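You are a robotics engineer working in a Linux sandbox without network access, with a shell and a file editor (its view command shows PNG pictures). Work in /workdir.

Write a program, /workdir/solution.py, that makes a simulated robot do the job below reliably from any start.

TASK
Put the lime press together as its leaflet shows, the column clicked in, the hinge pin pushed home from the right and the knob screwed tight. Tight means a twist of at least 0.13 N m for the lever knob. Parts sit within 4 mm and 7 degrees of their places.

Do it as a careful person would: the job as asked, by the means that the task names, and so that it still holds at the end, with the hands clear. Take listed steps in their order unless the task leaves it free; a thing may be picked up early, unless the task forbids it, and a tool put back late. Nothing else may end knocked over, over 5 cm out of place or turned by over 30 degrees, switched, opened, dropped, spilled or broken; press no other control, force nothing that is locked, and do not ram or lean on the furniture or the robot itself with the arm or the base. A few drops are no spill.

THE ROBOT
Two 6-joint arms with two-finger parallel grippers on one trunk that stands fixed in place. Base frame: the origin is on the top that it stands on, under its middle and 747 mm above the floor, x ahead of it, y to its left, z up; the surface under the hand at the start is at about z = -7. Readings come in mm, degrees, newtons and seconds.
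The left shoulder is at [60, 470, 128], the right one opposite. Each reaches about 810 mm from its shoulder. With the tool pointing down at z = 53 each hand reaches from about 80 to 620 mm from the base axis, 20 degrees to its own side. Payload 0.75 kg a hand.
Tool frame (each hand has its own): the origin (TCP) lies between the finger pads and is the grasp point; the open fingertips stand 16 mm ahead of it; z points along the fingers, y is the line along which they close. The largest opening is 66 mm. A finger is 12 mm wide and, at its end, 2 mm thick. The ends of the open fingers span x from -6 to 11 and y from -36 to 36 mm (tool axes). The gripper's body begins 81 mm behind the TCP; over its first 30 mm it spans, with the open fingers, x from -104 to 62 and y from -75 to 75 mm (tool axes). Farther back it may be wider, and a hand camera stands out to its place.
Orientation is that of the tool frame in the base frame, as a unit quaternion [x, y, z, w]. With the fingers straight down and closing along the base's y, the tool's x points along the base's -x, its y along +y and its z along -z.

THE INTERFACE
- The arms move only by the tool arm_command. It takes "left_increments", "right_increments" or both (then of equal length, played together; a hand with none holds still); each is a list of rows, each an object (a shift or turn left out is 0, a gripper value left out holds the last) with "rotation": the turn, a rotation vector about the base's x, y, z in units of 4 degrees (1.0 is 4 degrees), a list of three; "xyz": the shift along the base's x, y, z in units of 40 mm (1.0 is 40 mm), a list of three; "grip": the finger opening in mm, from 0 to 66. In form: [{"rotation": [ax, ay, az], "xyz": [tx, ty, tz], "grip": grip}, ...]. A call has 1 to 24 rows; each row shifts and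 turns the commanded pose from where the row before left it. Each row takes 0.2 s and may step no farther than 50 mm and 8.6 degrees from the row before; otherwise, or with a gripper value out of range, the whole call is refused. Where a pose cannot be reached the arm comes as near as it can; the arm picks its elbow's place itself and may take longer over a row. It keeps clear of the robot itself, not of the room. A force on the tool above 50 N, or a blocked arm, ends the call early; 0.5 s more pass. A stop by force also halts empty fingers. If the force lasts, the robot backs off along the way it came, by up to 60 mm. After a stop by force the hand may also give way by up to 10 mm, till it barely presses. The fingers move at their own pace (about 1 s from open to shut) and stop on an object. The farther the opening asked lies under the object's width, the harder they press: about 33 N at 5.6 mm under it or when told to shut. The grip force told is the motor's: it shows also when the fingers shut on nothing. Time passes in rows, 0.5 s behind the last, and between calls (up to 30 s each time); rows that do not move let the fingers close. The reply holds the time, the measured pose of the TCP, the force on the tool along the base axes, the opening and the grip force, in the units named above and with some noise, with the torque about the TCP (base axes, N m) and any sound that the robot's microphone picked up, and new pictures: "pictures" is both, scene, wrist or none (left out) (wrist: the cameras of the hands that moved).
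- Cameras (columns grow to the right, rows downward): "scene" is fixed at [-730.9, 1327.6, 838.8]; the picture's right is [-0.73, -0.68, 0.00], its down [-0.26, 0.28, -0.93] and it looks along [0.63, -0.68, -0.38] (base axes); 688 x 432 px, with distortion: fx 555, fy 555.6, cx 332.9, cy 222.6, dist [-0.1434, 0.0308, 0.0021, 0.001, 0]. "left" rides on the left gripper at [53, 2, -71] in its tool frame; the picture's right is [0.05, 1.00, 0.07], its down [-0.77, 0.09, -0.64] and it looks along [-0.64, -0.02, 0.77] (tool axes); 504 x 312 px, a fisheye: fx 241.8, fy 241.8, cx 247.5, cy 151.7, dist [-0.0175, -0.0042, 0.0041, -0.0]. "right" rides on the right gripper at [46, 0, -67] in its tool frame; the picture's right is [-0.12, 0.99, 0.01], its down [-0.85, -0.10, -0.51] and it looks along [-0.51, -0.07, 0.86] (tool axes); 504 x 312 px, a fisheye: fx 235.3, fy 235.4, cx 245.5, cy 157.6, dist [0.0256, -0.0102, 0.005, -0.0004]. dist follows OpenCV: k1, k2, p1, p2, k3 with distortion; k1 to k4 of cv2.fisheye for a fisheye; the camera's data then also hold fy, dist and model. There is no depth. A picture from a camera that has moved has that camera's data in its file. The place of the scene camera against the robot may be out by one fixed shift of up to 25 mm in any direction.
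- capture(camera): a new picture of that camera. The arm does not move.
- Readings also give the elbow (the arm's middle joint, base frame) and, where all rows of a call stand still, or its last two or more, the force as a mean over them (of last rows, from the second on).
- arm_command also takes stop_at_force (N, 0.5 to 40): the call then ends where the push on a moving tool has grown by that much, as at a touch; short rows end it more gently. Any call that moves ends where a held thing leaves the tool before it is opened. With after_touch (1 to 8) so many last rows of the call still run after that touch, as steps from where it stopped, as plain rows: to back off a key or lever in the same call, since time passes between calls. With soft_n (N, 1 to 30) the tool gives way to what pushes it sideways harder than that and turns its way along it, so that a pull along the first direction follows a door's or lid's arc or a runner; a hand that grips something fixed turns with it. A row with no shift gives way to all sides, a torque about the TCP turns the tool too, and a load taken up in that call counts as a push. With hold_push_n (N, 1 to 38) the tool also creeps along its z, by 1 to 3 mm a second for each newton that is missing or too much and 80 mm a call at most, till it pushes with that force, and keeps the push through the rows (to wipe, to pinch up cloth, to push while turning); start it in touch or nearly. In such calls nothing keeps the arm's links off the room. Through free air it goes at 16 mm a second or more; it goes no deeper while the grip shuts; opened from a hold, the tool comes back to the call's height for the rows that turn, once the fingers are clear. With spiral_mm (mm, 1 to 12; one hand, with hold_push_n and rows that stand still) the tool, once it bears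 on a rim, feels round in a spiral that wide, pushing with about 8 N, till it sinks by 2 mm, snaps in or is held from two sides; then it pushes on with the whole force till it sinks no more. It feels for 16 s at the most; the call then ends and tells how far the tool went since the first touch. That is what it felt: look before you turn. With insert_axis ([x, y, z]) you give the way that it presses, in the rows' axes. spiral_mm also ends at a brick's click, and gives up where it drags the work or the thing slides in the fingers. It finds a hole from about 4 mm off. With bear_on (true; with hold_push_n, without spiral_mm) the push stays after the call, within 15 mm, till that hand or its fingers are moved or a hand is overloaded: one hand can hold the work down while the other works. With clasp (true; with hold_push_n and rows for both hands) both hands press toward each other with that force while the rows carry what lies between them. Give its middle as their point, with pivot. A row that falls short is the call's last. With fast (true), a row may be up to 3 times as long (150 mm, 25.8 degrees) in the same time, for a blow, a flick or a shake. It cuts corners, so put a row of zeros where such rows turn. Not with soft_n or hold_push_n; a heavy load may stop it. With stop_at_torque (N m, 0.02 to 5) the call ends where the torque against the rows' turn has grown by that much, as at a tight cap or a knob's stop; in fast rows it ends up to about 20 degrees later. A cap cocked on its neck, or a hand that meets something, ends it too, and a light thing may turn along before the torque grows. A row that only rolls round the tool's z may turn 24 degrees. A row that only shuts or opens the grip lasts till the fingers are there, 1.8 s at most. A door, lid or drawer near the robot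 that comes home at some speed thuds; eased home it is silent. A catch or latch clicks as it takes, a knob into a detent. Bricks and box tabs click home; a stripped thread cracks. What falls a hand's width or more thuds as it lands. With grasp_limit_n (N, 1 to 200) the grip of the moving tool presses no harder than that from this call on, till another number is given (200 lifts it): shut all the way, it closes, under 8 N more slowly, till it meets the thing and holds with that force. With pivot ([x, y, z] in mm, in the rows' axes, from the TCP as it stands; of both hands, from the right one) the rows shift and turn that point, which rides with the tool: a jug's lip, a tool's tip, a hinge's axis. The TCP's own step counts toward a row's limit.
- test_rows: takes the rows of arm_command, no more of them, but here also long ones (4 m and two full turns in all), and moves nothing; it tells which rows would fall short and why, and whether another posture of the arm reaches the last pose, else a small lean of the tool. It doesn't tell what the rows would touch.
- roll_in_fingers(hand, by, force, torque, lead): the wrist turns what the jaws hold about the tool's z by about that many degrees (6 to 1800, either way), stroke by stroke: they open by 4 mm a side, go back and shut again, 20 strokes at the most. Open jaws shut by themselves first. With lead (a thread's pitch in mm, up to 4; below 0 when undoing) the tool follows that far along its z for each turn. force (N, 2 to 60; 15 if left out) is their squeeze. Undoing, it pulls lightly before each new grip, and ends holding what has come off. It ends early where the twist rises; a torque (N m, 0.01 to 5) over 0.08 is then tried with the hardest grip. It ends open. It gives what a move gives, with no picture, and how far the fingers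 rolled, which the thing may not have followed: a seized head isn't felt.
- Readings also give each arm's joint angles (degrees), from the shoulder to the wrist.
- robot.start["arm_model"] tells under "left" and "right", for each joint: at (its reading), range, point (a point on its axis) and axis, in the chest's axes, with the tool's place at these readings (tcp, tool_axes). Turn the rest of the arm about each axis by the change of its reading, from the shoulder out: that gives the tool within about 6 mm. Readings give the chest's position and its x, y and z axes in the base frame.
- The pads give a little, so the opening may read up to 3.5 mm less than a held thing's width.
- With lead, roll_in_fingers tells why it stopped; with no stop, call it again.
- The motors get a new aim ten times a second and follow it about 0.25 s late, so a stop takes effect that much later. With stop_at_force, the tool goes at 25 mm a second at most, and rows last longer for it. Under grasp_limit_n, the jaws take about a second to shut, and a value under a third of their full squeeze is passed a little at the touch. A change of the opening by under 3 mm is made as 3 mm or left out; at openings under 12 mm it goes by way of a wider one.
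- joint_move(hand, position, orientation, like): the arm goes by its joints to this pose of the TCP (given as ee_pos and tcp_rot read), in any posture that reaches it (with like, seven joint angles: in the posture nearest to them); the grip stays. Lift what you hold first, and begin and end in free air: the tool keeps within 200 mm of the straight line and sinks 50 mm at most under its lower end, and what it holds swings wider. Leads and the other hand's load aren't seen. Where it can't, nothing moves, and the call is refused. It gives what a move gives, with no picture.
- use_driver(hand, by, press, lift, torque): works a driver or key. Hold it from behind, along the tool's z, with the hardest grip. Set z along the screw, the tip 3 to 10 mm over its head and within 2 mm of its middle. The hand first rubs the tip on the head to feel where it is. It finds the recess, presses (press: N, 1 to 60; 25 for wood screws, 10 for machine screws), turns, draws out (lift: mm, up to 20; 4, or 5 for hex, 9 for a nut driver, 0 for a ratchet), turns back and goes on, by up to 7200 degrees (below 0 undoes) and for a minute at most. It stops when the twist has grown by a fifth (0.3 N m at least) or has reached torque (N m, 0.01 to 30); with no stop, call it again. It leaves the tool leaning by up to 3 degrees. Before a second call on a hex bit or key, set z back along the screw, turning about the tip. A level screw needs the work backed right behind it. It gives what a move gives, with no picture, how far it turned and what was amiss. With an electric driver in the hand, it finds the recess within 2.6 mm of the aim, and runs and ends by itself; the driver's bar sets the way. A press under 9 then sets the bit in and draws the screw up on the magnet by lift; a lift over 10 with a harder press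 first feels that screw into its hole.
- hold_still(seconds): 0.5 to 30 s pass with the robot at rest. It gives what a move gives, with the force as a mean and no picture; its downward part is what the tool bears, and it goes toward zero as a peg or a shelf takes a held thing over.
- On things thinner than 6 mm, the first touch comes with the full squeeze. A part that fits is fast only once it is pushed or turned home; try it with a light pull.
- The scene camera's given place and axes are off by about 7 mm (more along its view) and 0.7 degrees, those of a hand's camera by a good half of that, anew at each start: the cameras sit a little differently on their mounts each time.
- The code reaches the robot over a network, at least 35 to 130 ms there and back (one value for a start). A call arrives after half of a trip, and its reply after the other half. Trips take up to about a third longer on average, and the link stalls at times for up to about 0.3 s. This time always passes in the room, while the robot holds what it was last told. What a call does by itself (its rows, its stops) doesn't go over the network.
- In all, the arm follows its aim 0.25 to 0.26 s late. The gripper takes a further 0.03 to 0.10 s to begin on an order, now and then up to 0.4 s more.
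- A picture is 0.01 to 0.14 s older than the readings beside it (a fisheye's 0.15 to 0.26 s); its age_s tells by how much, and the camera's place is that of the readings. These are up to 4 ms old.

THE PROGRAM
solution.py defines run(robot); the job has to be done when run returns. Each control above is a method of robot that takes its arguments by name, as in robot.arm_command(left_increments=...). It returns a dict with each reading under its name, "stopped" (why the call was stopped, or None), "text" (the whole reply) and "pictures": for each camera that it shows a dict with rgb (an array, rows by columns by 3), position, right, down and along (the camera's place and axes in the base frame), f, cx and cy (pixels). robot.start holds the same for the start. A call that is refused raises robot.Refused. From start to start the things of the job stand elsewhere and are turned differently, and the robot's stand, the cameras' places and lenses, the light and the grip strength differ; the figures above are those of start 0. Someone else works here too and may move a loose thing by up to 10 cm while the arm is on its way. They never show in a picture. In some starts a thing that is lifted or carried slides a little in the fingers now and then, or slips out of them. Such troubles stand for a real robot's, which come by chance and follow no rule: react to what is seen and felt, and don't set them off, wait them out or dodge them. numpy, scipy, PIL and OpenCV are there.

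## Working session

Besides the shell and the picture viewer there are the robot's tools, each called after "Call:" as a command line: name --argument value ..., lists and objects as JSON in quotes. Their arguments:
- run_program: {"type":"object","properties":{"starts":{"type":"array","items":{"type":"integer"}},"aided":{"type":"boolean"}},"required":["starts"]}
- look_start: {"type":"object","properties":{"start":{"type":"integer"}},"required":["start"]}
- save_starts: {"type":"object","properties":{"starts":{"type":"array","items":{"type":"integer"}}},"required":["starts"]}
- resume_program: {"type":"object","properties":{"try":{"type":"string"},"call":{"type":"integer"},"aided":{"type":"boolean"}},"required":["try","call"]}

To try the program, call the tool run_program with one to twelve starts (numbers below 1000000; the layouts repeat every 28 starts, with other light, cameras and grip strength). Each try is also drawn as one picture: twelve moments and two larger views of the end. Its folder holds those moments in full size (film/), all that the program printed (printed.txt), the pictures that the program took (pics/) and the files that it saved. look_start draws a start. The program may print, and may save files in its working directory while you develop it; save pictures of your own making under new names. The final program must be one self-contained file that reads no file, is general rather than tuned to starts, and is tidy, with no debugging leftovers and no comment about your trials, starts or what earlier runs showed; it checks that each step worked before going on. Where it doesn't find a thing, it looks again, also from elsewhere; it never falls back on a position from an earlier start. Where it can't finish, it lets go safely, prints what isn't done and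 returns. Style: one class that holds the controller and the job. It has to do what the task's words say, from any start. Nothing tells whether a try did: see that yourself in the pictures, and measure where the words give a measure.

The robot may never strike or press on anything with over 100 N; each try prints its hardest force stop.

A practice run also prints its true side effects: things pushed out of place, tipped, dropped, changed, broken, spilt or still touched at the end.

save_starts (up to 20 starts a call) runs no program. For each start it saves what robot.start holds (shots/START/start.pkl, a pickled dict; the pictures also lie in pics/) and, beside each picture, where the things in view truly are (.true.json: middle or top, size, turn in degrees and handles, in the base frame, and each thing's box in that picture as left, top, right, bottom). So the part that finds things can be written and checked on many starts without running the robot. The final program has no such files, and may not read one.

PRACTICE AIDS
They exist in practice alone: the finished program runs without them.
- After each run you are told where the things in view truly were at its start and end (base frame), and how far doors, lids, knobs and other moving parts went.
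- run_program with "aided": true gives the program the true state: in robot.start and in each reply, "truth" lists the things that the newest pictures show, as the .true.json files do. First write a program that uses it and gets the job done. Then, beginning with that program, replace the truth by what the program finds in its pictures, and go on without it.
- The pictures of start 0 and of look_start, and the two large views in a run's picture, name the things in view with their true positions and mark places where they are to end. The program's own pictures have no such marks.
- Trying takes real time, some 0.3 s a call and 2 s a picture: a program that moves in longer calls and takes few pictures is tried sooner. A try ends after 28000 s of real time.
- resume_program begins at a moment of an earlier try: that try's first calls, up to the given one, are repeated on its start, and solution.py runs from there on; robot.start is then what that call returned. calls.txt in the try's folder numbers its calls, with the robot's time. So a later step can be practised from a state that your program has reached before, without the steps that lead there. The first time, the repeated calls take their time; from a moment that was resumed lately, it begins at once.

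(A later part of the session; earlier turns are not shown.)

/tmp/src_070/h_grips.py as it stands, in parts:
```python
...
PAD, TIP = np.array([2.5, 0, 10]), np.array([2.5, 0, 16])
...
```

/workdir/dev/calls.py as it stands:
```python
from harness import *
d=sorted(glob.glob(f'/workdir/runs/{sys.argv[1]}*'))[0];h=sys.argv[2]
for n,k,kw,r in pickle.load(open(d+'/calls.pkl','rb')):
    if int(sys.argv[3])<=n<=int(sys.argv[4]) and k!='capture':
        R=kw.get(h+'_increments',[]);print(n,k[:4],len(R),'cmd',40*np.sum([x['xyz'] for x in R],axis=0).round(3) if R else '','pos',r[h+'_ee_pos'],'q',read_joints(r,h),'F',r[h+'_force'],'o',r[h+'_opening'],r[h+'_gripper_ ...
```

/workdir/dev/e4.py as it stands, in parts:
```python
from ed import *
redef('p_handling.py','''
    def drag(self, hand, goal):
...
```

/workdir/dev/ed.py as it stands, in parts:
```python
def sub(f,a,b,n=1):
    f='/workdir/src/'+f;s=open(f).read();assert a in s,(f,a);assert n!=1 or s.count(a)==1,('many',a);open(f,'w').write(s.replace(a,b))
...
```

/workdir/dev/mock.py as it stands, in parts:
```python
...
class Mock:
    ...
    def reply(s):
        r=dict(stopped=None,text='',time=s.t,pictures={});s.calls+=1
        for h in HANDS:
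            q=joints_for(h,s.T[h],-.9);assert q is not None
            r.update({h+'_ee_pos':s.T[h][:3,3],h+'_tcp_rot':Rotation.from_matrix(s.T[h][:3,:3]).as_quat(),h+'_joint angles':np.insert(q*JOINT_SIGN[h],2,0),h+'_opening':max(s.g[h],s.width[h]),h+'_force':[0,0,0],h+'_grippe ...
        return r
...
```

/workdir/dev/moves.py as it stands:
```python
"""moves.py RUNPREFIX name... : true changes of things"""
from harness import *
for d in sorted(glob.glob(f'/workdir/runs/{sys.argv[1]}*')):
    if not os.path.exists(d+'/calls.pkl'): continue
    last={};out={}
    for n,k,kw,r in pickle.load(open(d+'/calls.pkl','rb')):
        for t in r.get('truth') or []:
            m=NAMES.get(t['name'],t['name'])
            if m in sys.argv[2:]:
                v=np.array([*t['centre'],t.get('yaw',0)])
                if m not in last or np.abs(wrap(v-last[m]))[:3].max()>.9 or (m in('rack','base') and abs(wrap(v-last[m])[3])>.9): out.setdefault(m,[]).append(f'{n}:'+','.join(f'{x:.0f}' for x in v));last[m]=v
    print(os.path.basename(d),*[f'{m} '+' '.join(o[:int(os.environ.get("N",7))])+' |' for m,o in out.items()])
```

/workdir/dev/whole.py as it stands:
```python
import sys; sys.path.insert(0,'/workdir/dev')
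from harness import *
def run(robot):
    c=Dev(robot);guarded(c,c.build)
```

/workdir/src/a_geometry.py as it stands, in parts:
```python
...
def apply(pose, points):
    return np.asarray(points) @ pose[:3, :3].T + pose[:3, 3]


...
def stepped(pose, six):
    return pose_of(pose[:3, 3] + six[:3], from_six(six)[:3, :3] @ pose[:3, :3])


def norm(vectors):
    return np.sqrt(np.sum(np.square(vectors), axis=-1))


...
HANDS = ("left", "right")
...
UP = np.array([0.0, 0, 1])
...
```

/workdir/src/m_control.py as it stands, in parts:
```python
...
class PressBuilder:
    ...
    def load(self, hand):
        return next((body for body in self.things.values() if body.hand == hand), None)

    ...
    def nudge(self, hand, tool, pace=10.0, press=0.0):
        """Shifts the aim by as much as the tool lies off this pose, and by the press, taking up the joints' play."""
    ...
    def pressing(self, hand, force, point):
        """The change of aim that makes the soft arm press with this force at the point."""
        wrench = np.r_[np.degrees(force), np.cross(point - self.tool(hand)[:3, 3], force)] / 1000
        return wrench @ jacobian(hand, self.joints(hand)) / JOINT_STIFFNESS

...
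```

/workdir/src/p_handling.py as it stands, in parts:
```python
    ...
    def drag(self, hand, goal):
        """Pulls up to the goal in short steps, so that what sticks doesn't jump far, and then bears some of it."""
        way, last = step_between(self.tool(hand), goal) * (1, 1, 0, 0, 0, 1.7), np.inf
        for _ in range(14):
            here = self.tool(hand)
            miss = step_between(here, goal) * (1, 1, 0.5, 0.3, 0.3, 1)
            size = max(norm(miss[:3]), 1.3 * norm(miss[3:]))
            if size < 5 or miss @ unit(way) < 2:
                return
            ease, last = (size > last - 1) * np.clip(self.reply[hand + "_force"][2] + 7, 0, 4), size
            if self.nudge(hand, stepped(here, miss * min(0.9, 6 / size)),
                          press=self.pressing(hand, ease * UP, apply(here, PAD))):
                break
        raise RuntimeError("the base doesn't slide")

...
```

```bash
cd /workdir/dev; python calls.py 075_start174 right 140 161 | cut -c1-150 | sed 's/  */ /g;s/q \[[^]]*\]//'; grep -l "doesn't slide" ../runs/0[67]*/log.txt; cat > t62.py <<'E'
from harness import *
for d in sorted(glob.glob('/workdir/runs/07[0-9]_start*')):
    if not os.path.exists(d+'/calls.pkl'): continue
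    L=pickle.load(open(d+'/calls.pkl','rb'));marks=[(int(l.split()[0]),l.split()[3]) for l in open(d+'/log.txt') if ' # grasp ' in l]
    best={}
    for n,k,kw,r in L:
        if 'left_force' not in r: continue
        ph=next((m for a,m in marks[::-1] if a<n),'survey');f=max(norm(np.array(r[h+'_force'])) for h in HANDS);best[ph]=max(best.get(ph,0),f)
    print(d[-3:],' '.join(f'{k[:3]}{v:.0f}' for k,v in best.items() if v>28),end='; ')
E
python t62.py
```

```text
140 arm_ 2 cmd [-4.04 4.48 -0.36] pos [367.1, -12.1, 60.7]  F [-4.0, -13.9, -8.0] o 38.8 33.5 
141 arm_ 1 cmd [-3.6 4.8 -0.6] pos [366.7, -10.5, 60.7]  F [-3.3, -13.8, -1.3] o 39.2 33.1 
142 arm_ 1 cmd [-3.88 4.56 -0.76] pos [366.4, -8.9, 61.1]  F [-5.3, -19.3, -2.6] o 39.4 32.9 
143 arm_ 1 cmd [-4.24 4.2 -1.08] pos [366.3, -7.5, 60.7]  F [-5.3, -21.6, -2.0] o 39.2 32.7 
144 arm_ 1 cmd [-4.2 4.48 -0.92] pos [366.5, -6.8, 60.6]  F [-4.0, -19.9, -1.2] o 38.9 33.3 
145 arm_ 1 cmd [-3.48 6.12 17.28] pos [363.1, 1.1, 61.7]  F [3.3, -8.4, -7.1] o 38.0 32.7 
146 arm_ 1 cmd [-7.48 -1.28 -4.32] pos [352.6, 9.2, 62.7]  F [10.8, 1.4, -5.1] o 36.8 33.6 
147 arm_ 2 cmd [ -1.24 -2.84 -10.28] pos [331.6, 21.1, 63.6]  F [1.5, -1.3, -8.4] o 35.9 33.2 
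148 arm_ 1 cmd [ 4.8 -3.28 -4.32] pos [331.5, 21.2, 63.7]  F [-1.9, -3.1, -5.5] o 35.9 33.4 
149 arm_ 1 cmd [ 5.84 -1.44 9.44] pos [330.4, 20.6, 63.8]  F [-2.8, -1.8, -9.0] o 36.0 33.1 
150 arm_ 1 cmd [ 4.52 -3.88 -6.68] pos [330.0, 20.4, 64.0]  F [-6.2, -3.6, -6.2] o 36.0 33.3 
151 arm_ 1 cmd [ 5.04 -3. 0.24] pos [329.8, 20.1, 64.5]  F [-6.8, -3.1, -5.5] o 36.2 33.3 
152 arm_ 1 cmd [ 5.32 -2.48 2.64] pos [329.5, 19.9, 64.6]  F [-8.4, -3.9, -6.5] o 36.4 32.6 
153 arm_ 1 cmd [ 5.36 -3.4 -1.24] pos [329.5, 19.8, 64.7]  F [-9.5, -4.7, -6.0] o 36.5 32.9 
154 arm_ 1 cmd [ 5.24 -2.92 0.4 ] pos [329.5, 19.7, 64.7]  F [-10.9, -4.3, -6.8] o 36.6 32.9 
155 arm_ 1 cmd [ 4.92 -3.28 -0.84] pos [329.6, 19.7, 64.8]  F [-8.5, 3.3, -2.2] o 36.7 33.1 
156 arm_ 1 cmd [ 7.16 0.28 17.28] pos [330.6, 20.2, 65.9]  F [-12.4, -3.4, -7.0] o 37.0 32.9 
157 arm_ 1 cmd [ 3.32 -5.4 -6.04] pos [330.7, 20.1, 65.9]  F [-7.4, 8.8, 1.0] o 37.0 33.1 
158 arm_ 1 cmd [ 6.8 -0.12 9.36] pos [330.6, 20.2, 66.0]  F [-10.3, 7.4, -3.4] o 37.0 33.3 
159 arm_ 1 cmd [ 5.44 -2.08 4.4 ] pos [330.8, 20.2, 66.3]  F [-15.3, -0.4, -7.3] o 37.0 33.7 
160 arm_ 1 cmd [ 3.2 -5.48 -6.68] pos [331.2, 20.1, 66.6]  F [-10.2, 7.7, -3.2] o 37.0 32.9 
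161 arm_ 1 cmd [ 6.52 -0.64 9.2 ] pos [331.4, 20.1, 66.8]  F [-10.5, 9.2, -7.9] o 37.0 32.9 
../runs/062_start84/log.txt
../runs/068_start114/log.txt
../runs/070_start132/log.txt
../runs/075_start174/log.txt
../runs/077_start190/log.txt
130 ; 131 ; 132 ; 133 ; 134 col29; 135 ; 136 ; 137 ; 138 ; 139 ; 132 ; 140 ; 141 ; 142 ; 143 ; 144 ; 145 ; 146 ; 147 ; 148 ; 149 ; 150 ; 151 ; 150 ; 163 col29; 164 ; 165 ; 166 ; 167 col33; 168 ; 169 ; 170 ; 171 bas29; 172 ; 173 ; 174 ; 187 ; 188 ; 189 col33; 190 bas50; 191 ; 192 ; 193 ; 194 ; 195 ; 196 ; 197 ; 198 ; 
```

```bash
cd /workdir/dev; cat > /tmp/e.py <<'E'
import sys;sys.path.insert(0,'/workdir/dev')
from ed import *
sub('p_handling.py','''            ease, last = (size > last - 1) * np.clip(self.reply[hand + "_force"][2] + 7, 0, 4), size
            if self.nudge(hand, stepped(here, miss * min(0.9, 6 / size)),
                          press=self.pressing(hand, ease * UP, apply(here, PAD))):
                break
''','''            force = self.reply[hand + "_force"]
            ease, last = (size > last - 1) * np.clip(force[2] + 7, 0, 4), size
            if norm(force) > 33 or self.nudge(hand, stepped(here, miss * min(0.9, 6 / size)),
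                                              press=self.pressing(hand, ease * UP, apply(here, PAD))):
                break
''')
E
python /tmp/e.py; cd ../src; grep -h -n -e '#' -e '"""' a_geometry.py b_solids.py c_parts.py e_calibrate.py f_search.py g_paths.py h_grips.py n_seeing.py | sed 's/^[0-9]*: *//' | cut -c1-170
```

```text
"""Puts the lime press together with two arms and their hand cameras.
"""
# ---------------------------------------------------------------- poses
"""The pose with this shift and this rotation vector."""
"""Shift and rotation vector, along the world's axes, that lead from pose a to pose b."""
# ---------------------------------------------------------------- arms
"""The frames behind each of the six joints; the last is the tool's."""
"""Shift and turn of the tool for one degree of each joint."""
"""Joint angles with the elbow up and the wrist bent down, or None out of reach."""
"""How far the wrist is from the waist's axis, near which the arm can't be steered."""
"""The joint readings, made finer with the help of the tool's reading."""
# ---------------------------------------------------------------- fisheye cameras
"""Where points, given in the camera's frame, show in the picture."""
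# ---------------------------------------------------------------- solids and their edges
# How a face differs from its surroundings in red, green, blue and greenness.
# Points along a solid's edges, with the normals and tones of the faces on their two sides.
"""A solid through anticlockwise rings of points that go up on its outside.
"""
"""A rectangle with these corner radii."""
"""A green rectangular tube, given by its outer and inner half sizes."""
"""A plate from the outline rim up to z1 with a round hole (x, y, radius), which may have a floor."""
"""A solid of revolution through (radius, z) pairs."""
"""Which points lie behind the faces, seen from the eye."""
"""The outlines and creases that show from the eye: points, normals, weights and the tones inside them."""
# ---------------------------------------------------------------- the parts of the press
# Each part's frame has z = 0 where the part stands.  The press's x points to its front, its y to the pin's head.
# What guides each part into its seat, and how far from the seat the two begin to overlap.
# How deep in its guide a part may still catch on a ledge, and whether it fits closely along and across the press.
# How far from its seat the fingers leave a part at the latest.
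# The point of a part that goes in first, where that is not its origin.
# ---------------------------------------------------------------- the robot's own shape
# Pieces are given by two rectangles (x0, x1, y0, y1, z); a finger's y counts from its pad.
"""The edges of the fingers that stand out against the room for the hand's own camera."""
"""The mask of the pixels that show the room."""
"""Convex pieces with their bounding planes."""
"""The fingers, the rail, the camera, the bracket, the wrist and the two links, each in its link's frame."""
"""Points all over the faces, about that far apart."""
"""The turns that leave a part as it is."""
"""The ways in which a part can lie with its core over the origin, the upright one first."""
# ---------------------------------------------------------------- calibration
# For each arm: the offsets of its six joints, then the shift and turn of its camera on the mount.
"""Sets the poses of a view's tool and camera from its readings."""
"""Readies a new view for fitting."""
"""A view in which the room is evened out, so that only the open fingers show."""
"""How the errors shift and turn the camera in the world, and against its own tool."""
"""Pairs of views with the rays, in their cameras' frames, to the spots that both show."""
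"""By how many pixels the paired rays miss each other, and how that changes as each camera moves."""
"""Fits the arms' errors to the linked views, the fingers in own_sights and the bodies on the table.
"""
# ---------------------------------------------------------------- searching the table
# Here places and turns on the table are complex numbers.
"""Which of the points none of these bodies hides in the view."""
"""In what share of the views each point shows green, black or any vivid colour."""
"""Which places lie under a body, or within the margin of that."""
"""The views without what these bodies cover in them."""
"""The view's edges as they fall on a level plane: their doubled direction, the tone's slope, and the mask."""
"""Edge points of the resting shape from 24 sides and 4 heights, and what a chart should hold at them."""
"""The poses in which the resting shape best matches the views, with their scores.
"""
"""The knob's pose.  Its outline is much the same either way up, but its hole shows as a darker spot."""
# ---------------------------------------------------------------- room to move
# The robot by itself keeps these points of a hand well away from the arm's foot.
"""The robot's mast and the feet of its arms."""
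"""How far each cell, placed in its frame, stays from the cloud and the floor."""
"""The arm's least distance from anything.  The fingers may come closer than the rest, except to its own foot."""
"""Roughly how far the hand travels between two postures."""
"""The posture with the tool higher, and drawn toward the shoulder as far as that takes."""
"""Postures that lead from start to goal with the margin kept, or as much of it as the two ends allow."""
"""The path through the postures, cut into rows of at most that many mm; it starts and ends gently."""
"""Every pose to which the base can be slid: poses, the pose before each, and the clouds met on the way.
"""
# ---------------------------------------------------------------- ways to hold the parts
# A grip with this demerit serves only to shift a part on the table.
# The spot between the pads, the width there, the headings and the best tilt of the tool, and the grip's demerit.
# A further angle rolls the tool about the part's length.
"""Whether the fingers stay this far from the cloud, and the rest of the hand a little farther."""
"""The poses of the tool in a part's frame in which it can hold the part, the best first."""
"""How awkward a posture is.  The shoulder can't lift a heavy part far out."""
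"""Which of the tool's poses is easiest to reach, also backed off and lifted: its cost and its index."""
"""Poses of a part, high between the arms, in which the two tools that hold it point toward each other."""
# ------------------------------------------------------------ finding things
"""A view from the hand's camera, taken with the arm at rest."""
"""Views of the whole table; with a swing of the arms they are taken from other places."""
"""Places in the area that no other thing takes up, with the levels that a part would lie on there."""
"""Bodies fitted to the poses that a search found, the likeliest first."""
"""Where in the area a part may stand upright, or lie in any other way."""
"""Finds the arms' errors, the table's height and the size of the press, and with them its green parts."""
"""Finds the leaflet, the rack with the column, and all coloured things that are no part of the job."""
# Small patches are only colours mirrored in steel.
"""Gives these parts the places that suit them best together; one that stands nowhere may lie tipped."""
```

```bash
cd /workdir/runs; grep -H "has slipped" 0[5-7]*/log.txt 076*/printed.txt | sed 's/\/log.txt//; s/\/printed.txt//; s/!! //; s/Trying again, as the//; s/has slipped out of the fingers.//' | tr '\n' ';'; echo; cat ../src/n_seeing.py
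```

```text
057_start28:    raise RuntimeError(f"the {name} );057_start28:RuntimeError: the head has slipped out of the fingers;058_start28:    raise RuntimeError(f"the {name} );058_start28:RuntimeError: the head has slipped out of the fingers;059_start28:815  lever ;059_start41:270  holder ;060_start45:274  holder ;060_start45:1344  knob ;060_start48:73  knob ;062_start85:387  cone ;066_start97:1171  knob ;067_start109:190  holder ;067_start112:694  lever ;067_start114:1026  knob ;067_start117:383  funnel ;068_start126:191  holder ;068_start128:748  lever ;068_start128:1072  knob ;068_start129:235  holder ;070_start131:213  cup ;070_start131:346  holder ;070_start131:639  cone ;070_start132:803  pin ;072_start146:408  funnel ;072_start150:510  spring ;074_start152:108  base ;074_start155:568  head ;074_start159:761  spring ;075_start166:650  head ;075_start167:498  funnel ;075_start174:82  base ;076_start175: cup ;076_start176: cup ;
    # ------------------------------------------------------------ finding things

    def look(self, hand):
        """A view from the hand's camera, taken with the arm at rest."""
        self.wait(0.5)
        picture = self.robot.capture(camera=hand)["pictures"][hand]
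        return prepare(Record(hand=hand, joints=read_joints(self.reply, hand), opening=self.opening(hand),
                              mount=self.mount[hand], lens=lens_of(picture), rgb=picture["rgb"]), self.errors)

    def survey(self, swing=0.0):
        """Views of the whole table; with a swing of the arms they are taken from other places."""
        views = []
        for hand in HANDS:
            self.travel(hand, PARKED[hand], OPEN)
        for hand in HANDS:
            for posture in [*(np.array(SURVEY[hand]) + swing * np.eye(6)[0]), PARKED[hand]]:
                if arm_room(hand, posture, OPEN, self.obstacles(hand), self.table) > 20:
                    self.travel(hand, posture)
                    views.append(self.look(hand))
        return views

    def shape(self, name):
        return part_shape(name, 1.0 if name == "leaflet" else self.scale)

    def on_table(self, pose):
        return shift(*pose[:2, 3], self.table) @ turn("z", heading(pose[:2, 0]))

    def free_places(self, name, area, step):
        """Places in the area that no other thing takes up, with the levels that a part would lie on there."""
        places = lattice(*area, step).ravel()
        spots = [at_height(places, self.table)]
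        across_blocks = [("rack", 25), ("rack", 40)] if name == "column" else []
        for other, height in (("rack", RACK_TOP), ("base", PLATE_TOP), *across_blocks):
            if other in self.things and other != name:
                spots.append(at_height(places[under(self.things[other], places, 4)], self.table + self.scale * height))
        spots = np.concatenate(spots)
        taken = KDTree(fixture_cloud() if name == "pin" else np.r_[self.clutter, fixture_cloud()])
        spots = spots[taken.query(spots + 12 * UP, distance_upper_bound=16)[0] > 15]
        for other, body in self.things.items():
            for corners in body.shape.cells.corners if other != name else ():
                local = apply(inverse(body.pose), spots + 6 * UP)
                spots = spots[((local < corners.min(axis=0)) | (local > corners.max(axis=0))).any(axis=1)]
        return flat(spots), spots[:, 2]

    def rated(self, name, views, found):
        """Bodies fitted to the poses that a search found, the likeliest first."""
        others, bodies = [body for other, body in self.things.items() if other != name], []
        for score, pose in found:
            tipped = pose[2, 2] < 0.98
            lean = 7 if tipped or name in ("pin", "lever", "funnel") else 1
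            body = body_of(self.shape(name), pose, np.array([5, 5, 1.5 + lean / 2, lean, lean, 6 + 6 * tipped]))
            fit(views, [body], others, (4, 2, 1) if tipped else (2, 1) if name in SEATS else (6, 3, 1.5))
            if name == "knob":
                body.pose = turned_by_hole(views, body)
            body.merit = body.support + min(score, 0.7) / 2
            bodies.append(body)
        return sorted(bodies, key=lambda body: -body.merit)

    def sightings(self, name, views, area=WORK_AREA, tipped=False):
        """Where in the area a part may stand upright, or lie in any other way."""
        shape, rests, found = self.shape(name), resting_poses(name, self.scale), []
        bare = blanked(views, [body for other, body in self.things.items() if other == "leaflet"])
        screens = [body for other, body in self.things.items() if other == "rack"]
        for rest in rests[1:] if tipped else rests[:1]:
            step = 8 if name == "base" else 5 if tipped and name not in TONES else 4
            places, levels = self.free_places(name, area, step)
            if name in TONES:
                core = at_height(places, levels + apply(rest, shape.core)[2])
                likely = tone_share(views, core, TONES[name], screens) > (0.55 if TONES[name] == GREEN else 0.4)
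                places, levels = places[likely], levels[likely]
            if name == "column" and not tipped:
                levels[:] = self.table + self.scale * RACK_TOP
            if name == "funnel" and not tipped and "rack" in self.things:
                seat = apply(self.things["rack"].pose, self.scale * FUNNEL_IN_RACK)
                places, levels = np.r_[places, flat(seat)], np.r_[levels, seat[2]]
            upright = abs(rest[2, 2]) > 0.98
            yaws = ([0] if upright and name in ROUND else [0, 45, 90, 135] if upright and name == "column"
                    else np.arange(0, 360, 4 if shape.radius > 60 else 10 if name == "pin" else 20))
            if len(places):
                found += search(bare, shape, rest, TONES.get(name, STEEL), places, levels, yaws, step, screens)
        return self.rated(name, views, sorted(found, key=lambda item: -item[0])[:10])

    def keep(self, name, bodies):
        if bodies and bodies[0].support > CLEAR:
            self.things[name] = bodies[0]

    def calibrate_on(self, views):
        """Finds the arms' errors, the table's height and the size of the press, and with them its green parts."""
        fingers = [finger_sight([view for view in views if view.hand == hand]) for hand in HANDS]
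        errors = calibrate(np.zeros(24), [], [], fingers, blurs=(12, 8, 4, 2, 1))[0]
        links = link_views([prepare(view, errors) for view in views])
        self.errors = calibrate(errors, views, links, fingers, blurs=(20, 8, 3, 1.2, 0.7))[0]
        self.table, self.scale, self.things = -4.0, 1.0, {}
        for names, blurs in ((("base",), (5, 2.5, 1.2)), (("holder", "head"), (2, 1, 0.7))):
            for name in names:
                for body in self.sightings(name, views)[:1]:
                    if name == "base" or (body.support > SURE and abs(body.pose[2, 3] - self.table) < 5):
                        self.things[name], body.pose = body, self.on_table(body.pose)
            self.errors, rise, growth = calibrate(self.errors, views, links, fingers, [*self.things.values()], blurs)
            self.table, self.scale = self.table + rise, self.scale * growth
            for name, body in self.things.items():
                body.shape = self.shape(name)

    def find_surroundings(self, views):
        """Finds the leaflet, the rack with the column, and all coloured things that are no part of the job."""
        places = lattice(*WORK_AREA, 14).ravel()
        for name, tone, yaws in (("leaflet", BRIGHT, np.arange(-30, 31, 3)), ("rack", WOOD, np.arange(0, 360, 6))):
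            found = search(views, self.shape(name), np.eye(4), tone, places, np.full(len(places), self.table), yaws, 14)
            self.keep(name, self.rated(name, views, found))
        if "rack" in self.things:
            seat = self.things["rack"].pose @ shift(*self.scale * COLUMN_IN_RACK)
            self.keep("column", self.rated("column", views, [(0.5, seat), (0.5, seat @ turn("z", 90))]))
        self.keep("lever", self.sightings("lever", views))
        places = lattice(WORK_AREA[0], WORK_AREA[1] + 200j, 6)
        vivid = tone_share(blanked(views, self.things.values()), at_height(places.ravel(), self.table + 30), VIVID)
        vivid = ndimage.binary_fill_holes(vivid.reshape(places.shape) > 0.6)
        for body in self.things.values():
            vivid &= ~under(body, places, 15)
        # Small patches are only colours mirrored in steel.
        patches = ndimage.label(ndimage.binary_opening(vivid))[0]
        places = places[ndimage.binary_dilation((patches > 0) & (np.bincount(patches.ravel())[patches] > 55))]
        self.clutter = np.concatenate([at_height(places, self.table + z) for z in (15, 35, 57)])

    def find_small_parts(self, views, names):
        """Gives these parts the places that suit them best together; one that stands nowhere may lie tipped."""

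        def worth(choice):
            cores = [apply(body.pose, body.shape.core) for body in choice if body]
            apart = all(norm(a - b) > 20 for a, b in itertools.combinations(cores, 2))
            return apart * sum(body.merit for body in choice if body)

        for kinds, least in (((False,), CLEAR), ((False, True), SURE)):
            missing = [name for name in names if name not in self.things]
            options = [[body for tipped in kinds for body in self.sightings(name, views, tipped=tipped)
                        if body.support > least] + [None] for name in missing]
            best = max(itertools.product(*options), key=worth)
            self.things.update({name: body for name, body in zip(missing, best) if body})
```

```bash
cd /workdir; cp dev/whole.py solution.py
```

```text
(no output)
```

Call:
run_program --starts '[199,200,201,202,50015,50016,50017,50018,50019,50020,50021,50022]' --aided true

```text
start 199: the program ran to its end; ended at 1797 s after 1306 calls; force stops 0; side effects: none; picture: runs/078_start199/film.png
truly, at the start (base frame, mm): lime press base middle [255.0, -73.0, 37.0], turned -92.0 degrees; steel juice cup middle [82.0, -281.0, 19.0], turned 86.0 degrees; funnel holder middle [346.0, -231.0, 7.0], turned -72.0 degrees; press funnel middle [150.0, 219.0, 11.0], turned -22.0 degrees; strainer cone middle [196.0, -366.0, 12.0], turned 127.0 degrees; return spring middle [191.0, -211.0, 16.0], turned -123.0 degrees; press head middle [332.0, -408.0, 10.0], turned -73.0 degrees; press lever middle [499.0, -26.0, 18.0], turned -127.0 degrees; hinge pin middle [379.0, 160.0, 3.0], turned 124.0 degrees; press column middle [304.0, 162.0, 87.0], turned 89.0 degrees; lever knob middle [124.0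, -67.0, 9.0], turned 91.0 degrees; blue clay cup middle [372.0, 481.0, 21.0], turned -127.0 degrees; yellow clay cup middle [290.0, 502.0, 21.0], turned -98.0 degrees; green clay cup middle [293.0, 368.0, 21.0], turned -56.0 degrees; lime press leaflet middle [533.0, -368.0, 135.0], turned -95.0 degrees; deck rest middle [405.0, 703.0, 0.0], turned 80.0 degrees
truly, at the end (base frame, mm): lime press base middle [257.0, -78.0, 37.0], turned -115.0 degrees; steel juice cup middle [235.0, -66.0, 30.0], turned -42.0 degrees; funnel holder middle [262.0, -80.0, 93.0], turned -115.0 degrees; press funnel middle [235.0, -67.0, 82.0], turned 82.0 degrees; strainer cone middle [235.0, -66.0, 109.0], turned 80.0 degrees; return spring middle [302.0, -100.0, 129.0], turned 74.0 degrees; press head middle [264.0, -81.0, 166.0], turned -115.0 degrees; press lever middle [238.0, -68.0, 206.0], turned -116.0 degrees; hinge pin middle [301.0, -102.0, 207.0], turned -116.0 degrees; press column middle [303.0, -99.0, 134.0], turned -115.0 degrees; lever knob middle [170.0, -35.0, 232.0], turned -9.0 degrees; green clay cup middle [293.0, 368.0, 21.0], turned -56.0 degrees; yellow clay cup middle [290.0, 502.0, 21.0], turned -98.0 degrees; blue clay cup middle [372.0, 481.0, 21.0], turned -127.0 degrees; lime press leaflet middle [533.0, -368.0, 135.0], turned -95.0 degrees; press parts rack middle [233.0, 123.0, 14.0], turned -90.0 degrees

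start 200: the program ran to its end; ended at 1474 s after 1196 calls; force stops 0; side effects: none; picture: runs/078_start200/film.png
truly, at the start (base frame, mm): lime press base middle [350.0, -57.0, 36.0], turned -102.0 degrees; steel juice cup middle [107.0, -114.0, 17.0], turned 133.0 degrees; funnel holder middle [354.0, -247.0, 5.0], turned -134.0 degrees; press funnel middle [195.0, 188.0, 11.0], turned -73.0 degrees; strainer cone middle [152.0, -301.0, 10.0], turned -80.0 degrees; return spring middle [177.0, -216.0, 14.0], turned 150.0 degrees; press head middle [373.0, -368.0, 8.0], turned 107.0 degrees; press lever middle [533.0, 129.0, 17.0], turned -50.0 degrees; hinge pin middle [368.0, 125.0, 11.0], turned 130.0 degrees; press column middle [418.0, 148.0, 88.0], turned 68.0 degrees; lever knob middle [147.0, 2.0, 7.0], turned -104.0 degrees; blue clay cup middle [431.0, 477.0, 16.0], turned -62.0 degrees; yellow clay cup middle [339.0, 542.0, 16.0], turned -37.0 degrees; green clay cup middle [352.0, 381.0, 16.0], turned -113.0 degrees; deck rest middle [430.0, 734.0, -3.0], turned -102.0 degrees; tasting carrier leaflet middle [687.0, 672.0, 127.0], turned -97.0 degrees
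truly, at the end (base frame, mm): lime press base middle [233.0, -101.0, 36.0], turned 27.0 degrees; steel juice cup middle [245.0, -124.0, 29.0], turned -67.0 degrees; funnel holder middle [231.0, -98.0, 94.0], turned 27.0 degrees; press funnel middle [244.0, -124.0, 83.0], turned -71.0 degrees; strainer cone middle [244.0, -125.0, 111.0], turned 22.0 degrees; return spring middle [209.0, -56.0, 130.0], turned -130.0 degrees; press head middle [230.0, -95.0, 169.0], turned 27.0 degrees; press lever middle [244.0, -122.0, 210.0], turned 27.0 degrees; hinge pin middle [212.0, -54.0, 211.0], turned 27.0 degrees; press column middle [210.0, -55.0, 135.0], turned 27.0 degrees; lever knob middle [279.0, -190.0, 237.0], turned 75.0 degrees; green clay cup middle [352.0, 381.0, 16.0], turned -113.0 degrees; yellow clay cup middle [339.0, 542.0, 16.0], turned -37.0 degrees; blue clay cup middle [431.0, 477.0, 16.0], turned -62.0 degrees; lime press leaflet middle [561.0, -386.0, 127.0], turned -97.0 degrees; press parts rack middle [334.0, 138.0, 12.0], turned -112.0 degrees

start 201: the program ran to its end; ended at 1386 s after 1122 calls; force stops 0; side effects: none; picture: runs/078_start201/film.png
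truly, at the start (base frame, mm): lime press base middle [400.0, -262.0, 36.0], turned 176.0 degrees; steel juice cup middle [119.0, -194.0, 19.0], turned 87.0 degrees; funnel holder middle [503.0, -73.0, 7.0], turned -27.0 degrees; press funnel middle [180.0, 32.0, 13.0], turned -166.0 degrees; strainer cone middle [149.0, -342.0, 12.0], turned 21.0 degrees; return spring middle [332.0, -425.0, 16.0], turned 101.0 degrees; press head middle [430.0, -470.0, 10.0], turned 25.0 degrees; press lever middle [326.0, -43.0, 18.0], turned 100.0 degrees; hinge pin middle [260.0, 136.0, 4.0], turned -9.0 degrees; press column middle [476.0, 135.0, 83.0], turned 98.0 degrees; lever knob middle [204.0, -45.0, 9.0], turned -150.0 degrees; blue clay cup middle [335.0, 459.0, 20.0], turned -139.0 degrees; green clay cup middle [342.0, 311.0, 20.0], turned -78.0 degrees; deck rest middle [380.0, 633.0, 1.0], turned -95.0 degrees; tasting carrier leaflet middle [593.0, 675.0, 126.0], turned -90.0 degrees; yellow clay cup middle [182.0, 387.0, 20.0], turned -137.0 degrees
truly, at the end (base frame, mm): lime press base middle [221.0, -164.0, 36.0], turned 8.0 degrees; steel juice cup middle [224.0, -186.0, 29.0], turned 85.0 degrees; funnel holder middle [220.0, -159.0, 88.0], turned 7.0 degrees; press funnel middle [223.0, -187.0, 79.0], turned -180.0 degrees; strainer cone middle [223.0, -187.0, 104.0], turned -138.0 degrees; return spring middle [215.0, -116.0, 121.0], turned 95.0 degrees; press head middle [220.0, -157.0, 156.0], turned 7.0 degrees; press lever middle [224.0, -184.0, 194.0], turned 8.0 degrees; hinge pin middle [218.0, -117.0, 195.0], turned 9.0 degrees; press column middle [215.0, -117.0, 126.0], turned 7.0 degrees; lever knob middle [234.0, -254.0, 217.0],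 turned -132.0 degrees; blue clay cup middle [335.0, 459.0, 20.0], turned -139.0 degrees; green clay cup middle [342.0, 311.0, 20.0], turned -78.0 degrees; yellow clay cup middle [182.0, 387.0, 20.0], turned -137.0 degrees; deck rest middle [380.0, 633.0, 1.0], turned -95.0 degrees

start 202: the program ran to its end; ended at 1333 s after 1041 calls; force stops 0; side effects: none; picture: runs/078_start202/film.png
truly, at the start (base frame, mm): lime press base middle [344.0, -84.0, 35.0], turned -85.0 degrees; steel juice cup middle [193.0, -68.0, 17.0], turned 150.0 degrees; funnel holder middle [272.0, -248.0, 5.0], turned -93.0 degrees; press funnel middle [549.0, 165.0, 11.0], turned 99.0 degrees; strainer cone middle [10.0, -181.0, 10.0], turned -119.0 degrees; return spring middle [195.0, -443.0, 14.0], turned 80.0 degrees; press head middle [335.0, -363.0, 8.0], turned -87.0 degrees; press lever middle [393.0, 144.0, 26.0], turned 68.0 degrees; hinge pin middle [458.0, 221.0, 4.0], turned 87.0 degrees; press column middle [489.0, 165.0, 85.0], turned 70.0 degrees; lever knob middle [239.0, 48.0, 7.0], turned -89.0 degrees; press parts rack middle [409.0, 151.0, 12.0], turned -110.0 degrees; lime press leaflet middle [561.0, -326.0, 125.0], turned -91.0 degrees; green clay cup middle [341.0, 409.0, 19.0], turned -128.0 degrees
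truly, at the end (base frame, mm): lime press base middle [345.0, -25.0, 35.0], turned 1.0 degrees; steel juice cup middle [345.0, -49.0, 28.0], turned 102.0 degrees; funnel holder middle [345.0, -21.0, 91.0], turned 0.0 degrees; press funnel middle [346.0, -50.0, 80.0], turned 163.0 degrees; strainer cone middle [346.0, -49.0, 107.0], turned -161.0 degrees; return spring middle [346.0, 25.0, 126.0], turned -19.0 degrees; press head middle [346.0, -18.0, 163.0], turned 0.0 degrees; press lever middle [346.0, -47.0, 203.0], turned 0.0 degrees; hinge pin middle [348.0, 25.0, 204.0], turned -1.0 degrees; press column middle [345.0, 25.0, 131.0], turned 0.0 degrees; lever knob middle [346.0, -121.0, 228.0], turned 22.0 degrees; green clay cup middle [341.0, 409.0, 19.0], turned -128.0 degrees; blue clay cup middle [366.0, 493.0, 19.0], turned -119.0 degrees; lime press leaflet middle [561.0, -326.0, 125.0], turned -91.0 degrees; press parts rack middle [408.0, 153.0, 12.0], turned -110.0 degrees

start 50015: the program ran to its end; ended at 1261 s after 1014 calls; force stops 0; side effects: none; picture: runs/078_start50015/film.png
truly, at the start (base frame, mm): lime press base middle [349.0, -47.0, 39.0], turned -98.0 degrees; steel juice cup middle [201.0, -142.0, 20.0], turned 109.0 degrees; funnel holder middle [420.0, -200.0, 8.0], turned -83.0 degrees; press funnel middle [467.0, 222.0, 14.0], turned 89.0 degrees; strainer cone middle [71.0, -87.0, 13.0], turned 50.0 degrees; return spring middle [327.0, -360.0, 17.0], turned 38.0 degrees; press head middle [439.0, -303.0, 11.0], turned -93.0 degrees; press lever middle [510.0, 28.0, 20.0], turned -20.0 degrees; hinge pin middle [278.0, 271.0, 4.0], turned -10.0 degrees; press column middle [392.0, 196.0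, 89.0], turned 99.0 degrees; lever knob middle [165.0, -12.0, 10.0], turned -137.0 degrees; press parts rack middle [323.0, 151.0, 15.0], turned -87.0 degrees; lime press leaflet middle [607.0, -357.0, 118.0], turned -89.0 degrees; green clay cup middle [318.0, 409.0, 20.0], turned -80.0 degrees
truly, at the end (base frame, mm): lime press base middle [328.0, -48.0, 39.0], turned -8.0 degrees; steel juice cup middle [325.0, -73.0, 31.0], turned 42.0 degrees; funnel holder middle [329.0, -44.0, 95.0], turned -8.0 degrees; press funnel middle [324.0, -73.0, 85.0], turned 155.0 degrees; strainer cone middle [324.0, -73.0, 112.0], turned -4.0 degrees; return spring middle [336.0, 1.0, 131.0], turned -178.0 degrees; press head middle [329.0, -41.0, 169.0], turned -8.0 degrees; press lever middle [326.0, -70.0, 210.0], turned -8.0 degrees; hinge pin middle [338.0, 2.0, 211.0], turned -8.0 degrees; press column middle [335.0, 2.0, 136.0], turned -8.0 degrees; lever knob middle [316.0, -145.0, 235.0], turned -18.0 degrees; green clay cup middle [318.0, 409.0, 20.0], turned -80.0 degrees; yellow clay cup middle [269.0, 530.0, 20.0], turned -108.0 degrees; blue clay cup middle [410.0, 505.0, 20.0], turned -111.0 degrees; press parts rack middle [323.0, 152.0, 15.0], turned -86.0 degrees; lime press leaflet middle [607.0, -357.0, 118.0], turned -89.0 degrees

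start 50016: the program ran to its end; ended at 1584 s after 1166 calls; force stops 0; side effects: none; picture: runs/078_start50016/film.png
truly, at the start (base frame, mm): lime press base middle [332.0, -3.0, 33.0], turned -90.0 degrees; steel juice cup middle [159.0, -28.0, 16.0], turned -73.0 degrees; funnel holder middle [379.0, -235.0, 4.0], turned -99.0 degrees; press funnel middle [226.0, 282.0, 10.0], turned 53.0 degrees; strainer cone middle [82.0, -155.0, 9.0], turned -53.0 degrees; return spring middle [307.0, -475.0, 13.0], turned -75.0 degrees; press head middle [363.0, -388.0, 7.0], turned -158.0 degrees; press lever middle [535.0, 51.0, 15.0], turned 101.0 degrees; hinge pin middle [390.0, 264.0, 0.0], turned 104.0 degrees; press column middle [432.0, 194.0, 81.0], turned 81.0 degrees; lever knob middle [117.0, 118.0, 6.0], turned -109.0 degrees; press parts rack middle [360.0, 166.0, 11.0], turned -99.0 degrees; lime press leaflet middle [612.0, -295.0, 135.0], turned -93.0 degrees; green clay cup middle [339.0, 438.0, 16.0], turned -94.0 degrees
truly, at the end (base frame, mm): lime press base middle [306.0, -5.0, 33.0], turned 7.0 degrees; steel juice cup middle [310.0, -28.0, 26.0], turned -111.0 degrees; funnel holder middle [305.0, -1.0, 86.0], turned 7.0 degrees; press funnel middle [307.0, -28.0, 76.0], turned 6.0 degrees; strainer cone middle [307.0, -28.0, 102.0], turned -92.0 degrees; return spring middle [300.0, 42.0, 121.0], turned 98.0 degrees; press head middle [305.0, 2.0, 156.0], turned 7.0 degrees; press lever middle [308.0, -26.0, 194.0], turned 7.0 degrees; hinge pin middle [303.0, 43.0, 195.0], turned 7.0 degrees; press column middle [300.0, 43.0, 125.0], turned 7.0 degrees; lever knob middle [317.0, -96.0, 219.0], turned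 102.0 degrees; green clay cup middle [339.0, 438.0, 16.0], turned -94.0 degrees; yellow clay cup middle [227.0, 577.0, 16.0], turned -80.0 degrees; blue clay cup middle [346.0, 610.0, 16.0], turned -110.0 degrees; press parts rack middle [360.0, 168.0, 11.0], turned -99.0 degrees; lime press leaflet middle [612.0, -295.0, 135.0], turned -93.0 degrees

start 50017: the program ran to its end; ended at 1368 s after 1113 calls; force stops 0; side effects: none; picture: runs/078_start50017/film.png
truly, at the start (base frame, mm): lime press base middle [303.0, -169.0, 45.0], turned 75.0 degrees; steel juice cup middle [145.0, -156.0, 26.0], turned 102.0 degrees; funnel holder middle [402.0, -329.0, 13.0], turned 168.0 degrees; press funnel middle [406.0, 40.0, 30.0], turned 144.0 degrees; strainer cone middle [166.0, -289.0, 18.0], turned 108.0 degrees; return spring middle [295.0, -304.0, 23.0], turned -109.0 degrees; press head middle [287.0, -453.0, 17.0], turned 18.0 degrees; press lever middle [115.0, 58.0, 25.0], turned 166.0 degrees; hinge pin middle [374.0, 181.0, 20.0], turned -117.0 degrees; press column middle [455.0, 186.0, 97.0], turned 123.0 degrees; lever knob middle [296.0, -54.0, 15.0], turned -180.0 degrees; blue clay cup middle [420.0, 463.0, 24.0], turned -76.0 degrees; green clay cup middle [302.0, 425.0, 24.0], turned -128.0 degrees; yellow clay cup middle [244.0, 504.0, 24.0], turned -119.0 degrees; deck rest middle [419.0, 685.0, 5.0], turned -91.0 degrees; lime press leaflet middle [610.0, -383.0, 132.0], turned -91.0 degrees
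truly, at the end (base frame, mm): lime press base middle [268.0, -121.0, 45.0], turned 28.0 degrees; steel juice cup middle [281.0, -143.0, 37.0], turned 131.0 degrees; funnel holder middle [266.0, -117.0, 103.0], turned 27.0 degrees; press funnel middle [281.0, -145.0, 93.0], turned 158.0 degrees; strainer cone middle [281.0, -144.0, 120.0], turned 146.0 degrees; return spring middle [244.0, -74.0, 140.0], turned -82.0 degrees; press head middle [265.0, -114.0, 178.0], turned 27.0 degrees; press lever middle [278.0, -142.0, 220.0], turned 27.0 degrees; hinge pin middle [247.0, -74.0, 221.0], turned 27.0 degrees; press column middle [244.0, -75.0, 145.0], turned 27.0 degrees; lever knob middle [313.0, -211.0, 246.0], turned -170.0 degrees; green clay cup middle [302.0, 425.0, 24.0], turned -128.0 degrees; yellow clay cup middle [244.0, 504.0, 24.0], turned -119.0 degrees; blue clay cup middle [420.0, 463.0, 24.0], turned -76.0 degrees; lime press leaflet middle [610.0, -383.0, 132.0], turned -91.0 degrees

start 50018: the program ran to its end; ended at 1491 s after 1103 calls; force stops 0; side effects: none; picture: runs/078_start50018/film.png
truly, at the start (base frame, mm): lime press base middle [354.0, -112.0, 34.0], turned -81.0 degrees; steel juice cup middle [193.0, -338.0, 17.0], turned -165.0 degrees; funnel holder middle [577.0, -100.0, 6.0], turned -150.0 degrees; press funnel middle [205.0, 58.0, 11.0], turned 171.0 degrees; strainer cone middle [472.0, -195.0, 10.0], turned 3.0 degrees; return spring middle [216.0, -435.0, 14.0], turned -126.0 degrees; press head middle [341.0, -390.0, 9.0], turned 127.0 degrees; press lever middle [527.0, 166.0, 16.0], turned 161.0 degrees; hinge pin middle [380.0, 72.0, 11.0], turned -120.0 degrees; press column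 middle [416.0, 116.0, 80.0], turned 89.0 degrees; lever knob middle [215.0, -183.0, 8.0], turned -178.0 degrees; press parts rack middle [351.0, 80.0, 12.0], turned -91.0 degrees; green clay cup middle [358.0, 306.0, 21.0], turned -130.0 degrees; lime press leaflet middle [600.0, -414.0, 134.0], turned -94.0 degrees; yellow clay cup middle [271.0, 414.0, 21.0], turned -62.0 degrees
truly, at the end (base frame, mm): lime press base middle [283.0, -87.0, 34.0], turned -120.0 degrees; steel juice cup middle [263.0, -75.0, 27.0], turned -61.0 degrees; funnel holder middle [286.0, -90.0, 86.0], turned -120.0 degrees; press funnel middle [263.0, -76.0, 76.0], turned 117.0 degrees; strainer cone middle [263.0, -76.0, 101.0], turned -40.0 degrees; return spring middle [323.0, -111.0, 118.0], turned 45.0 degrees; press head middle [289.0, -91.0, 153.0], turned -120.0 degrees; press lever middle [264.0, -78.0, 190.0], turned -119.0 degrees; hinge pin middle [321.0, -113.0, 191.0], turned -121.0 degrees; press column middle [323.0, -110.0, 123.0], turned 60.0 degrees; lever knob middle [204.0, -45.0, 213.0], turned -39.0 degrees; yellow clay cup middle [271.0, 414.0, 21.0], turned -62.0 degrees; green clay cup middle [358.0, 306.0, 21.0], turned -130.0 degrees; blue clay cup middle [463.0, 436.0, 21.0], turned -64.0 degrees; lime press leaflet middle [600.0, -414.0, 134.0], turned -94.0 degrees

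start 50019: the program ran to its end; ended at 1404 s after 1157 calls; force stops 0; side effects: none; picture: runs/078_start50019/film.png
truly, at the start (base frame, mm): lime press base middle [389.0, -45.0, 41.0], turned -79.0 degrees; steel juice cup middle [293.0, -190.0, 23.0], turned -162.0 degrees; funnel holder middle [457.0, -256.0, 11.0], turned 59.0 degrees; press funnel middle [196.0, 153.0, 17.0], turned 29.0 degrees; strainer cone middle [145.0, -266.0, 15.0], turned -95.0 degrees; return spring middle [306.0, -319.0, 20.0], turned 159.0 degrees; press head middle [375.0, -429.0, 14.0], turned 59.0 degrees; press lever middle [523.0, -79.0, 22.0], turned 1.0 degrees; hinge pin middle [439.0, 142.0, 17.0], turned 28.0 degrees; press column middle [487.0, 185.0, 91.0], turned 90.0 degrees; lever knob middle [220.0, -84.0, 12.0], turned 132.0 degrees; press parts rack middle [417.0, 145.0, 18.0], turned -90.0 degrees; lime press leaflet middle [654.0, -353.0, 139.0], turned -90.0 degrees
truly, at the end (base frame, mm): lime press base middle [332.0, -44.0, 41.0], turned 26.0 degrees; steel juice cup middle [343.0, -66.0, 34.0], turned -170.0 degrees; funnel holder middle [330.0, -40.0, 96.0], turned 26.0 degrees; press funnel middle [344.0, -66.0, 86.0], turned 24.0 degrees; strainer cone middle [344.0, -67.0, 112.0], turned -125.0 degrees; return spring middle [309.0, 0.0, 132.0], turned 147.0 degrees; press head middle [329.0, -37.0, 169.0], turned 26.0 degrees; press lever middle [340.0, -65.0, 209.0], turned 25.0 degrees; hinge pin middle [312.0, 2.0, 210.0], turned 26.0 degrees; press column middle [309.0, 1.0, 137.0], turned 26.0 degrees; lever knob middle [371.0, -132.0, 235.0], turned 151.0 degrees; green clay cup middle [307.0, 441.0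, 25.0], turned -119.0 degrees; blue clay cup middle [441.0, 467.0, 25.0], turned -77.0 degrees

start 50020: the program ran to its end; ended at 1711 s after 1266 calls; force stops 0; side effects: none; picture: runs/078_start50020/film.png
truly, at the start (base frame, mm): lime press base middle [385.0, -115.0, 39.0], turned -93.0 degrees; steel juice cup middle [289.0, -458.0, 22.0], turned -16.0 degrees; funnel holder middle [443.0, -227.0, 11.0], turned 67.0 degrees; press funnel middle [164.0, 60.0, 17.0], turned 131.0 degrees; strainer cone middle [218.0, -172.0, 15.0], turned 22.0 degrees; return spring middle [286.0, -378.0, 19.0], turned 56.0 degrees; press head middle [418.0, -369.0, 14.0], turned 72.0 degrees; press lever middle [389.0, 78.0, 31.0], turned -74.0 degrees; hinge pin middle [283.0, 205.0, 7.0], turned 159.0 degrees; press column middle [384.0, 115.0, 87.0], turned 100.0 degrees; lever knob middle [184.0, -111.0, 13.0], turned -5.0 degrees; press parts rack middle [325.0, 66.0, 17.0], turned -80.0 degrees; lime press leaflet middle [634.0, -386.0, 132.0], turned -90.0 degrees; green clay cup middle [315.0, 345.0, 25.0], turned -132.0 degrees
truly, at the end (base frame, mm): lime press base middle [307.0, -118.0, 39.0], turned 33.0 degrees; steel juice cup middle [320.0, -138.0, 33.0], turned 78.0 degrees; funnel holder middle [306.0, -115.0, 92.0], turned 34.0 degrees; press funnel middle [321.0, -138.0, 82.0], turned 131.0 degrees; strainer cone middle [321.0, -138.0, 107.0], turned 135.0 degrees; return spring middle [281.0, -80.0, 126.0], turned 52.0 degrees; press head middle [304.0, -112.0, 161.0], turned 34.0 degrees; press lever middle [319.0, -136.0, 199.0], turned 34.0 degrees; hinge pin middle [284.0, -77.0, 200.0], turned 34.0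 degrees; press column middle [281.0, -79.0, 130.0], turned 34.0 degrees; lever knob middle [359.0, -194.0, 223.0], turned -6.0 degrees; green clay cup middle [315.0, 345.0, 25.0], turned -132.0 degrees; blue clay cup middle [429.0, 487.0, 25.0], turned -60.0 degrees; lime press leaflet middle [634.0, -386.0, 132.0], turned -90.0 degrees

start 50021: the program ran to its end; ended at 3309 s after 1959 calls; force stops 0; side effects: none; picture: runs/078_start50021/film.png
truly, at the start (base frame, mm): lime press base middle [394.0, -120.0, 37.0], turned -87.0 degrees; steel juice cup middle [252.0, -343.0, 19.0], turned 15.0 degrees; funnel holder middle [478.0, -279.0, 8.0], turned -91.0 degrees; press funnel middle [457.0, 218.0, 13.0], turned -22.0 degrees; strainer cone middle [143.0, -291.0, 12.0], turned -64.0 degrees; return spring middle [371.0, -267.0, 16.0], turned -36.0 degrees; press head middle [403.0, -380.0, 11.0], turned -78.0 degrees; press lever middle [555.0, -56.0, 19.0], turned 21.0 degrees; hinge pin middle [305.0, -9.0, 4.0], turned -156.0 degrees; press column middle [432.0, 123.0, 85.0], turned -94.0 degrees; lever knob middle [212.0, 5.0, 9.0], turned -126.0 degrees; blue clay cup middle [424.0, 409.0, 23.0], turned -80.0 degrees; deck rest middle [422.0, 718.0, 1.0], turned 81.0 degrees; green clay cup middle [332.0, 402.0, 23.0], turned -43.0 degrees; yellow clay cup middle [237.0, 430.0, 23.0], turned -147.0 degrees; tasting carrier leaflet middle [669.0, 672.0, 122.0], turned -92.0 degrees
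truly, at the end (base frame, mm): lime press base middle [222.0, -100.0, 37.0], turned 70.0 degrees; steel juice cup middle [246.0, -108.0, 30.0], turned 115.0 degrees; funnel holder middle [218.0, -99.0, 90.0], turned 70.0 degrees; press funnel middle [244.0, -109.0, 80.0], turned -66.0 degrees; strainer cone middle [246.0, -109.0, 106.0], turned 34.0 degrees; return spring middle [177.0, -84.0, 125.0], turned 144.0 degrees; press head middle [216.0, -98.0, 161.0], turned 70.0 degrees; press lever middle [217.0, -93.0, 202.0], turned 76.0 degrees; hinge pin middle [305.0, -9.0, 4.0], turned -156.0 degrees; press column middle [177.0, -84.0, 130.0], turned -110.0 degrees; lever knob middle [212.0, 5.0, 9.0], turned -126.0 degrees; green clay cup middle [332.0, 402.0, 23.0], turned -43.0 degrees; yellow clay cup middle [237.0, 430.0, 23.0], turned -147.0 degrees; blue clay cup middle [424.0, 409.0, 23.0], turned -80.0 degrees

start 50022: the program ran to its end; ended at 1614 s after 1163 calls; force stops 0; side effects: none; picture: runs/078_start50022/film.png
truly, at the start (base frame, mm): lime press base middle [368.0, -56.0, 39.0], turned -4.0 degrees; steel juice cup middle [257.0, -185.0, 21.0], turned 92.0 degrees; funnel holder middle [406.0, -246.0, 8.0], turned -152.0 degrees; press funnel middle [195.0, 139.0, 14.0], turned 122.0 degrees; strainer cone middle [185.0, -76.0, 13.0], turned -65.0 degrees; return spring middle [94.0, -243.0, 17.0], turned 138.0 degrees; press head middle [357.0, -441.0, 11.0], turned 20.0 degrees; press lever middle [507.0, 27.0, 20.0], turned -19.0 degrees; hinge pin middle [313.0, 333.0, 4.0], turned 121.0 degrees; press column middle [443.0, 213.0, 91.0], turned -84.0 degrees; lever knob middle [215.0, 55.0,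 10.0], turned -41.0 degrees; press parts rack middle [377.0, 161.0, 15.0], turned -81.0 degrees; lime press leaflet middle [612.0, -333.0, 136.0], turned -95.0 degrees
truly, at the end (base frame, mm): lime press base middle [373.0, -53.0, 39.0], turned -5.0 degrees; steel juice cup middle [371.0, -78.0, 32.0], turned 43.0 degrees; funnel holder middle [374.0, -49.0, 97.0], turned -4.0 degrees; press funnel middle [373.0, -80.0, 86.0], turned 25.0 degrees; strainer cone middle [373.0, -80.0, 114.0], turned -112.0 degrees; return spring middle [377.0, -2.0, 135.0], turned 173.0 degrees; press head middle [374.0, -46.0, 173.0], turned -4.0 degrees; press lever middle [372.0, -76.0, 215.0], turned -4.0 degrees; hinge pin middle [380.0, -1.0, 216.0], turned -5.0 degrees; press column middle [377.0, -1.0, 139.0], turned 176.0 degrees; lever knob middle [366.0, -153.0, 241.0], turned -94.0 degrees; green clay cup middle [327.0, 469.0, 23.0], turned -95.0 degrees; yellow clay cup middle [265.0, 575.0, 23.0], turned -150.0 degrees; blue clay cup middle [454.0, 516.0, 23.0], turned -132.0 degrees; press parts rack middle [377.0, 163.0, 15.0], turned -81.0 degrees; lime press leaflet middle [612.0, -333.0, 136.0], turned -95.0 degrees
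```

```bash
cd /workdir/dev; cp solution_076.py ../solution.py; ./rt 078; python moves.py 078_start50021 lever; n=$(grep "# grasp lever" ../runs/078_start50021/log.txt | cut -d' ' -f1 | tr '\n' ' '); echo $n
```

```text
199: 152  the base isn't where it was.;592  the cone has slipped out of the fingers.;1304 OK.;
200: 224  the cup has slipped out of the fingers.;1194 OK.;
201: 1120 OK.;
202: 1039 OK.;
015: 1012 OK.;
016: 335  the left arm can't reach its place.;1164 OK.;
017: 1111 OK.;
018: 1101 OK.;
019: 1155 OK.;
020: 760  the lever has slipped out of the fingers.;864  the lever is off its seat.;896  the lever has slipped out of the fingers.;1264 OK.;
021: 756  the lever doesn't show in its place.;930  the lever is nowhere to be seen.;1104  the lever is nowhere to be seen.;1279  the lever is nowhere to be seen.;1460  the lever is nowhere to be seen.;1625  the lever is nowhere to be seen.;1791  the lever is nowhere to be seen.;1957 !! Giving up, as the lever is nowhere to be seen.  Not fitted: lever, pin, knob;
022: 331  the funnel has slipped out of the fingers.;436  the spring isn't where it was.;567  the head has slipped out of the fingers.;1161 OK.;
078_start50021 lever 5:555,-56,19,21 687:554,-56,48,20 691:244,-109,253,70 699:243,-108,232,70 719:244,-105,236,71 735:244,-105,200,72 738:244,-104,200,72 |
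674
```

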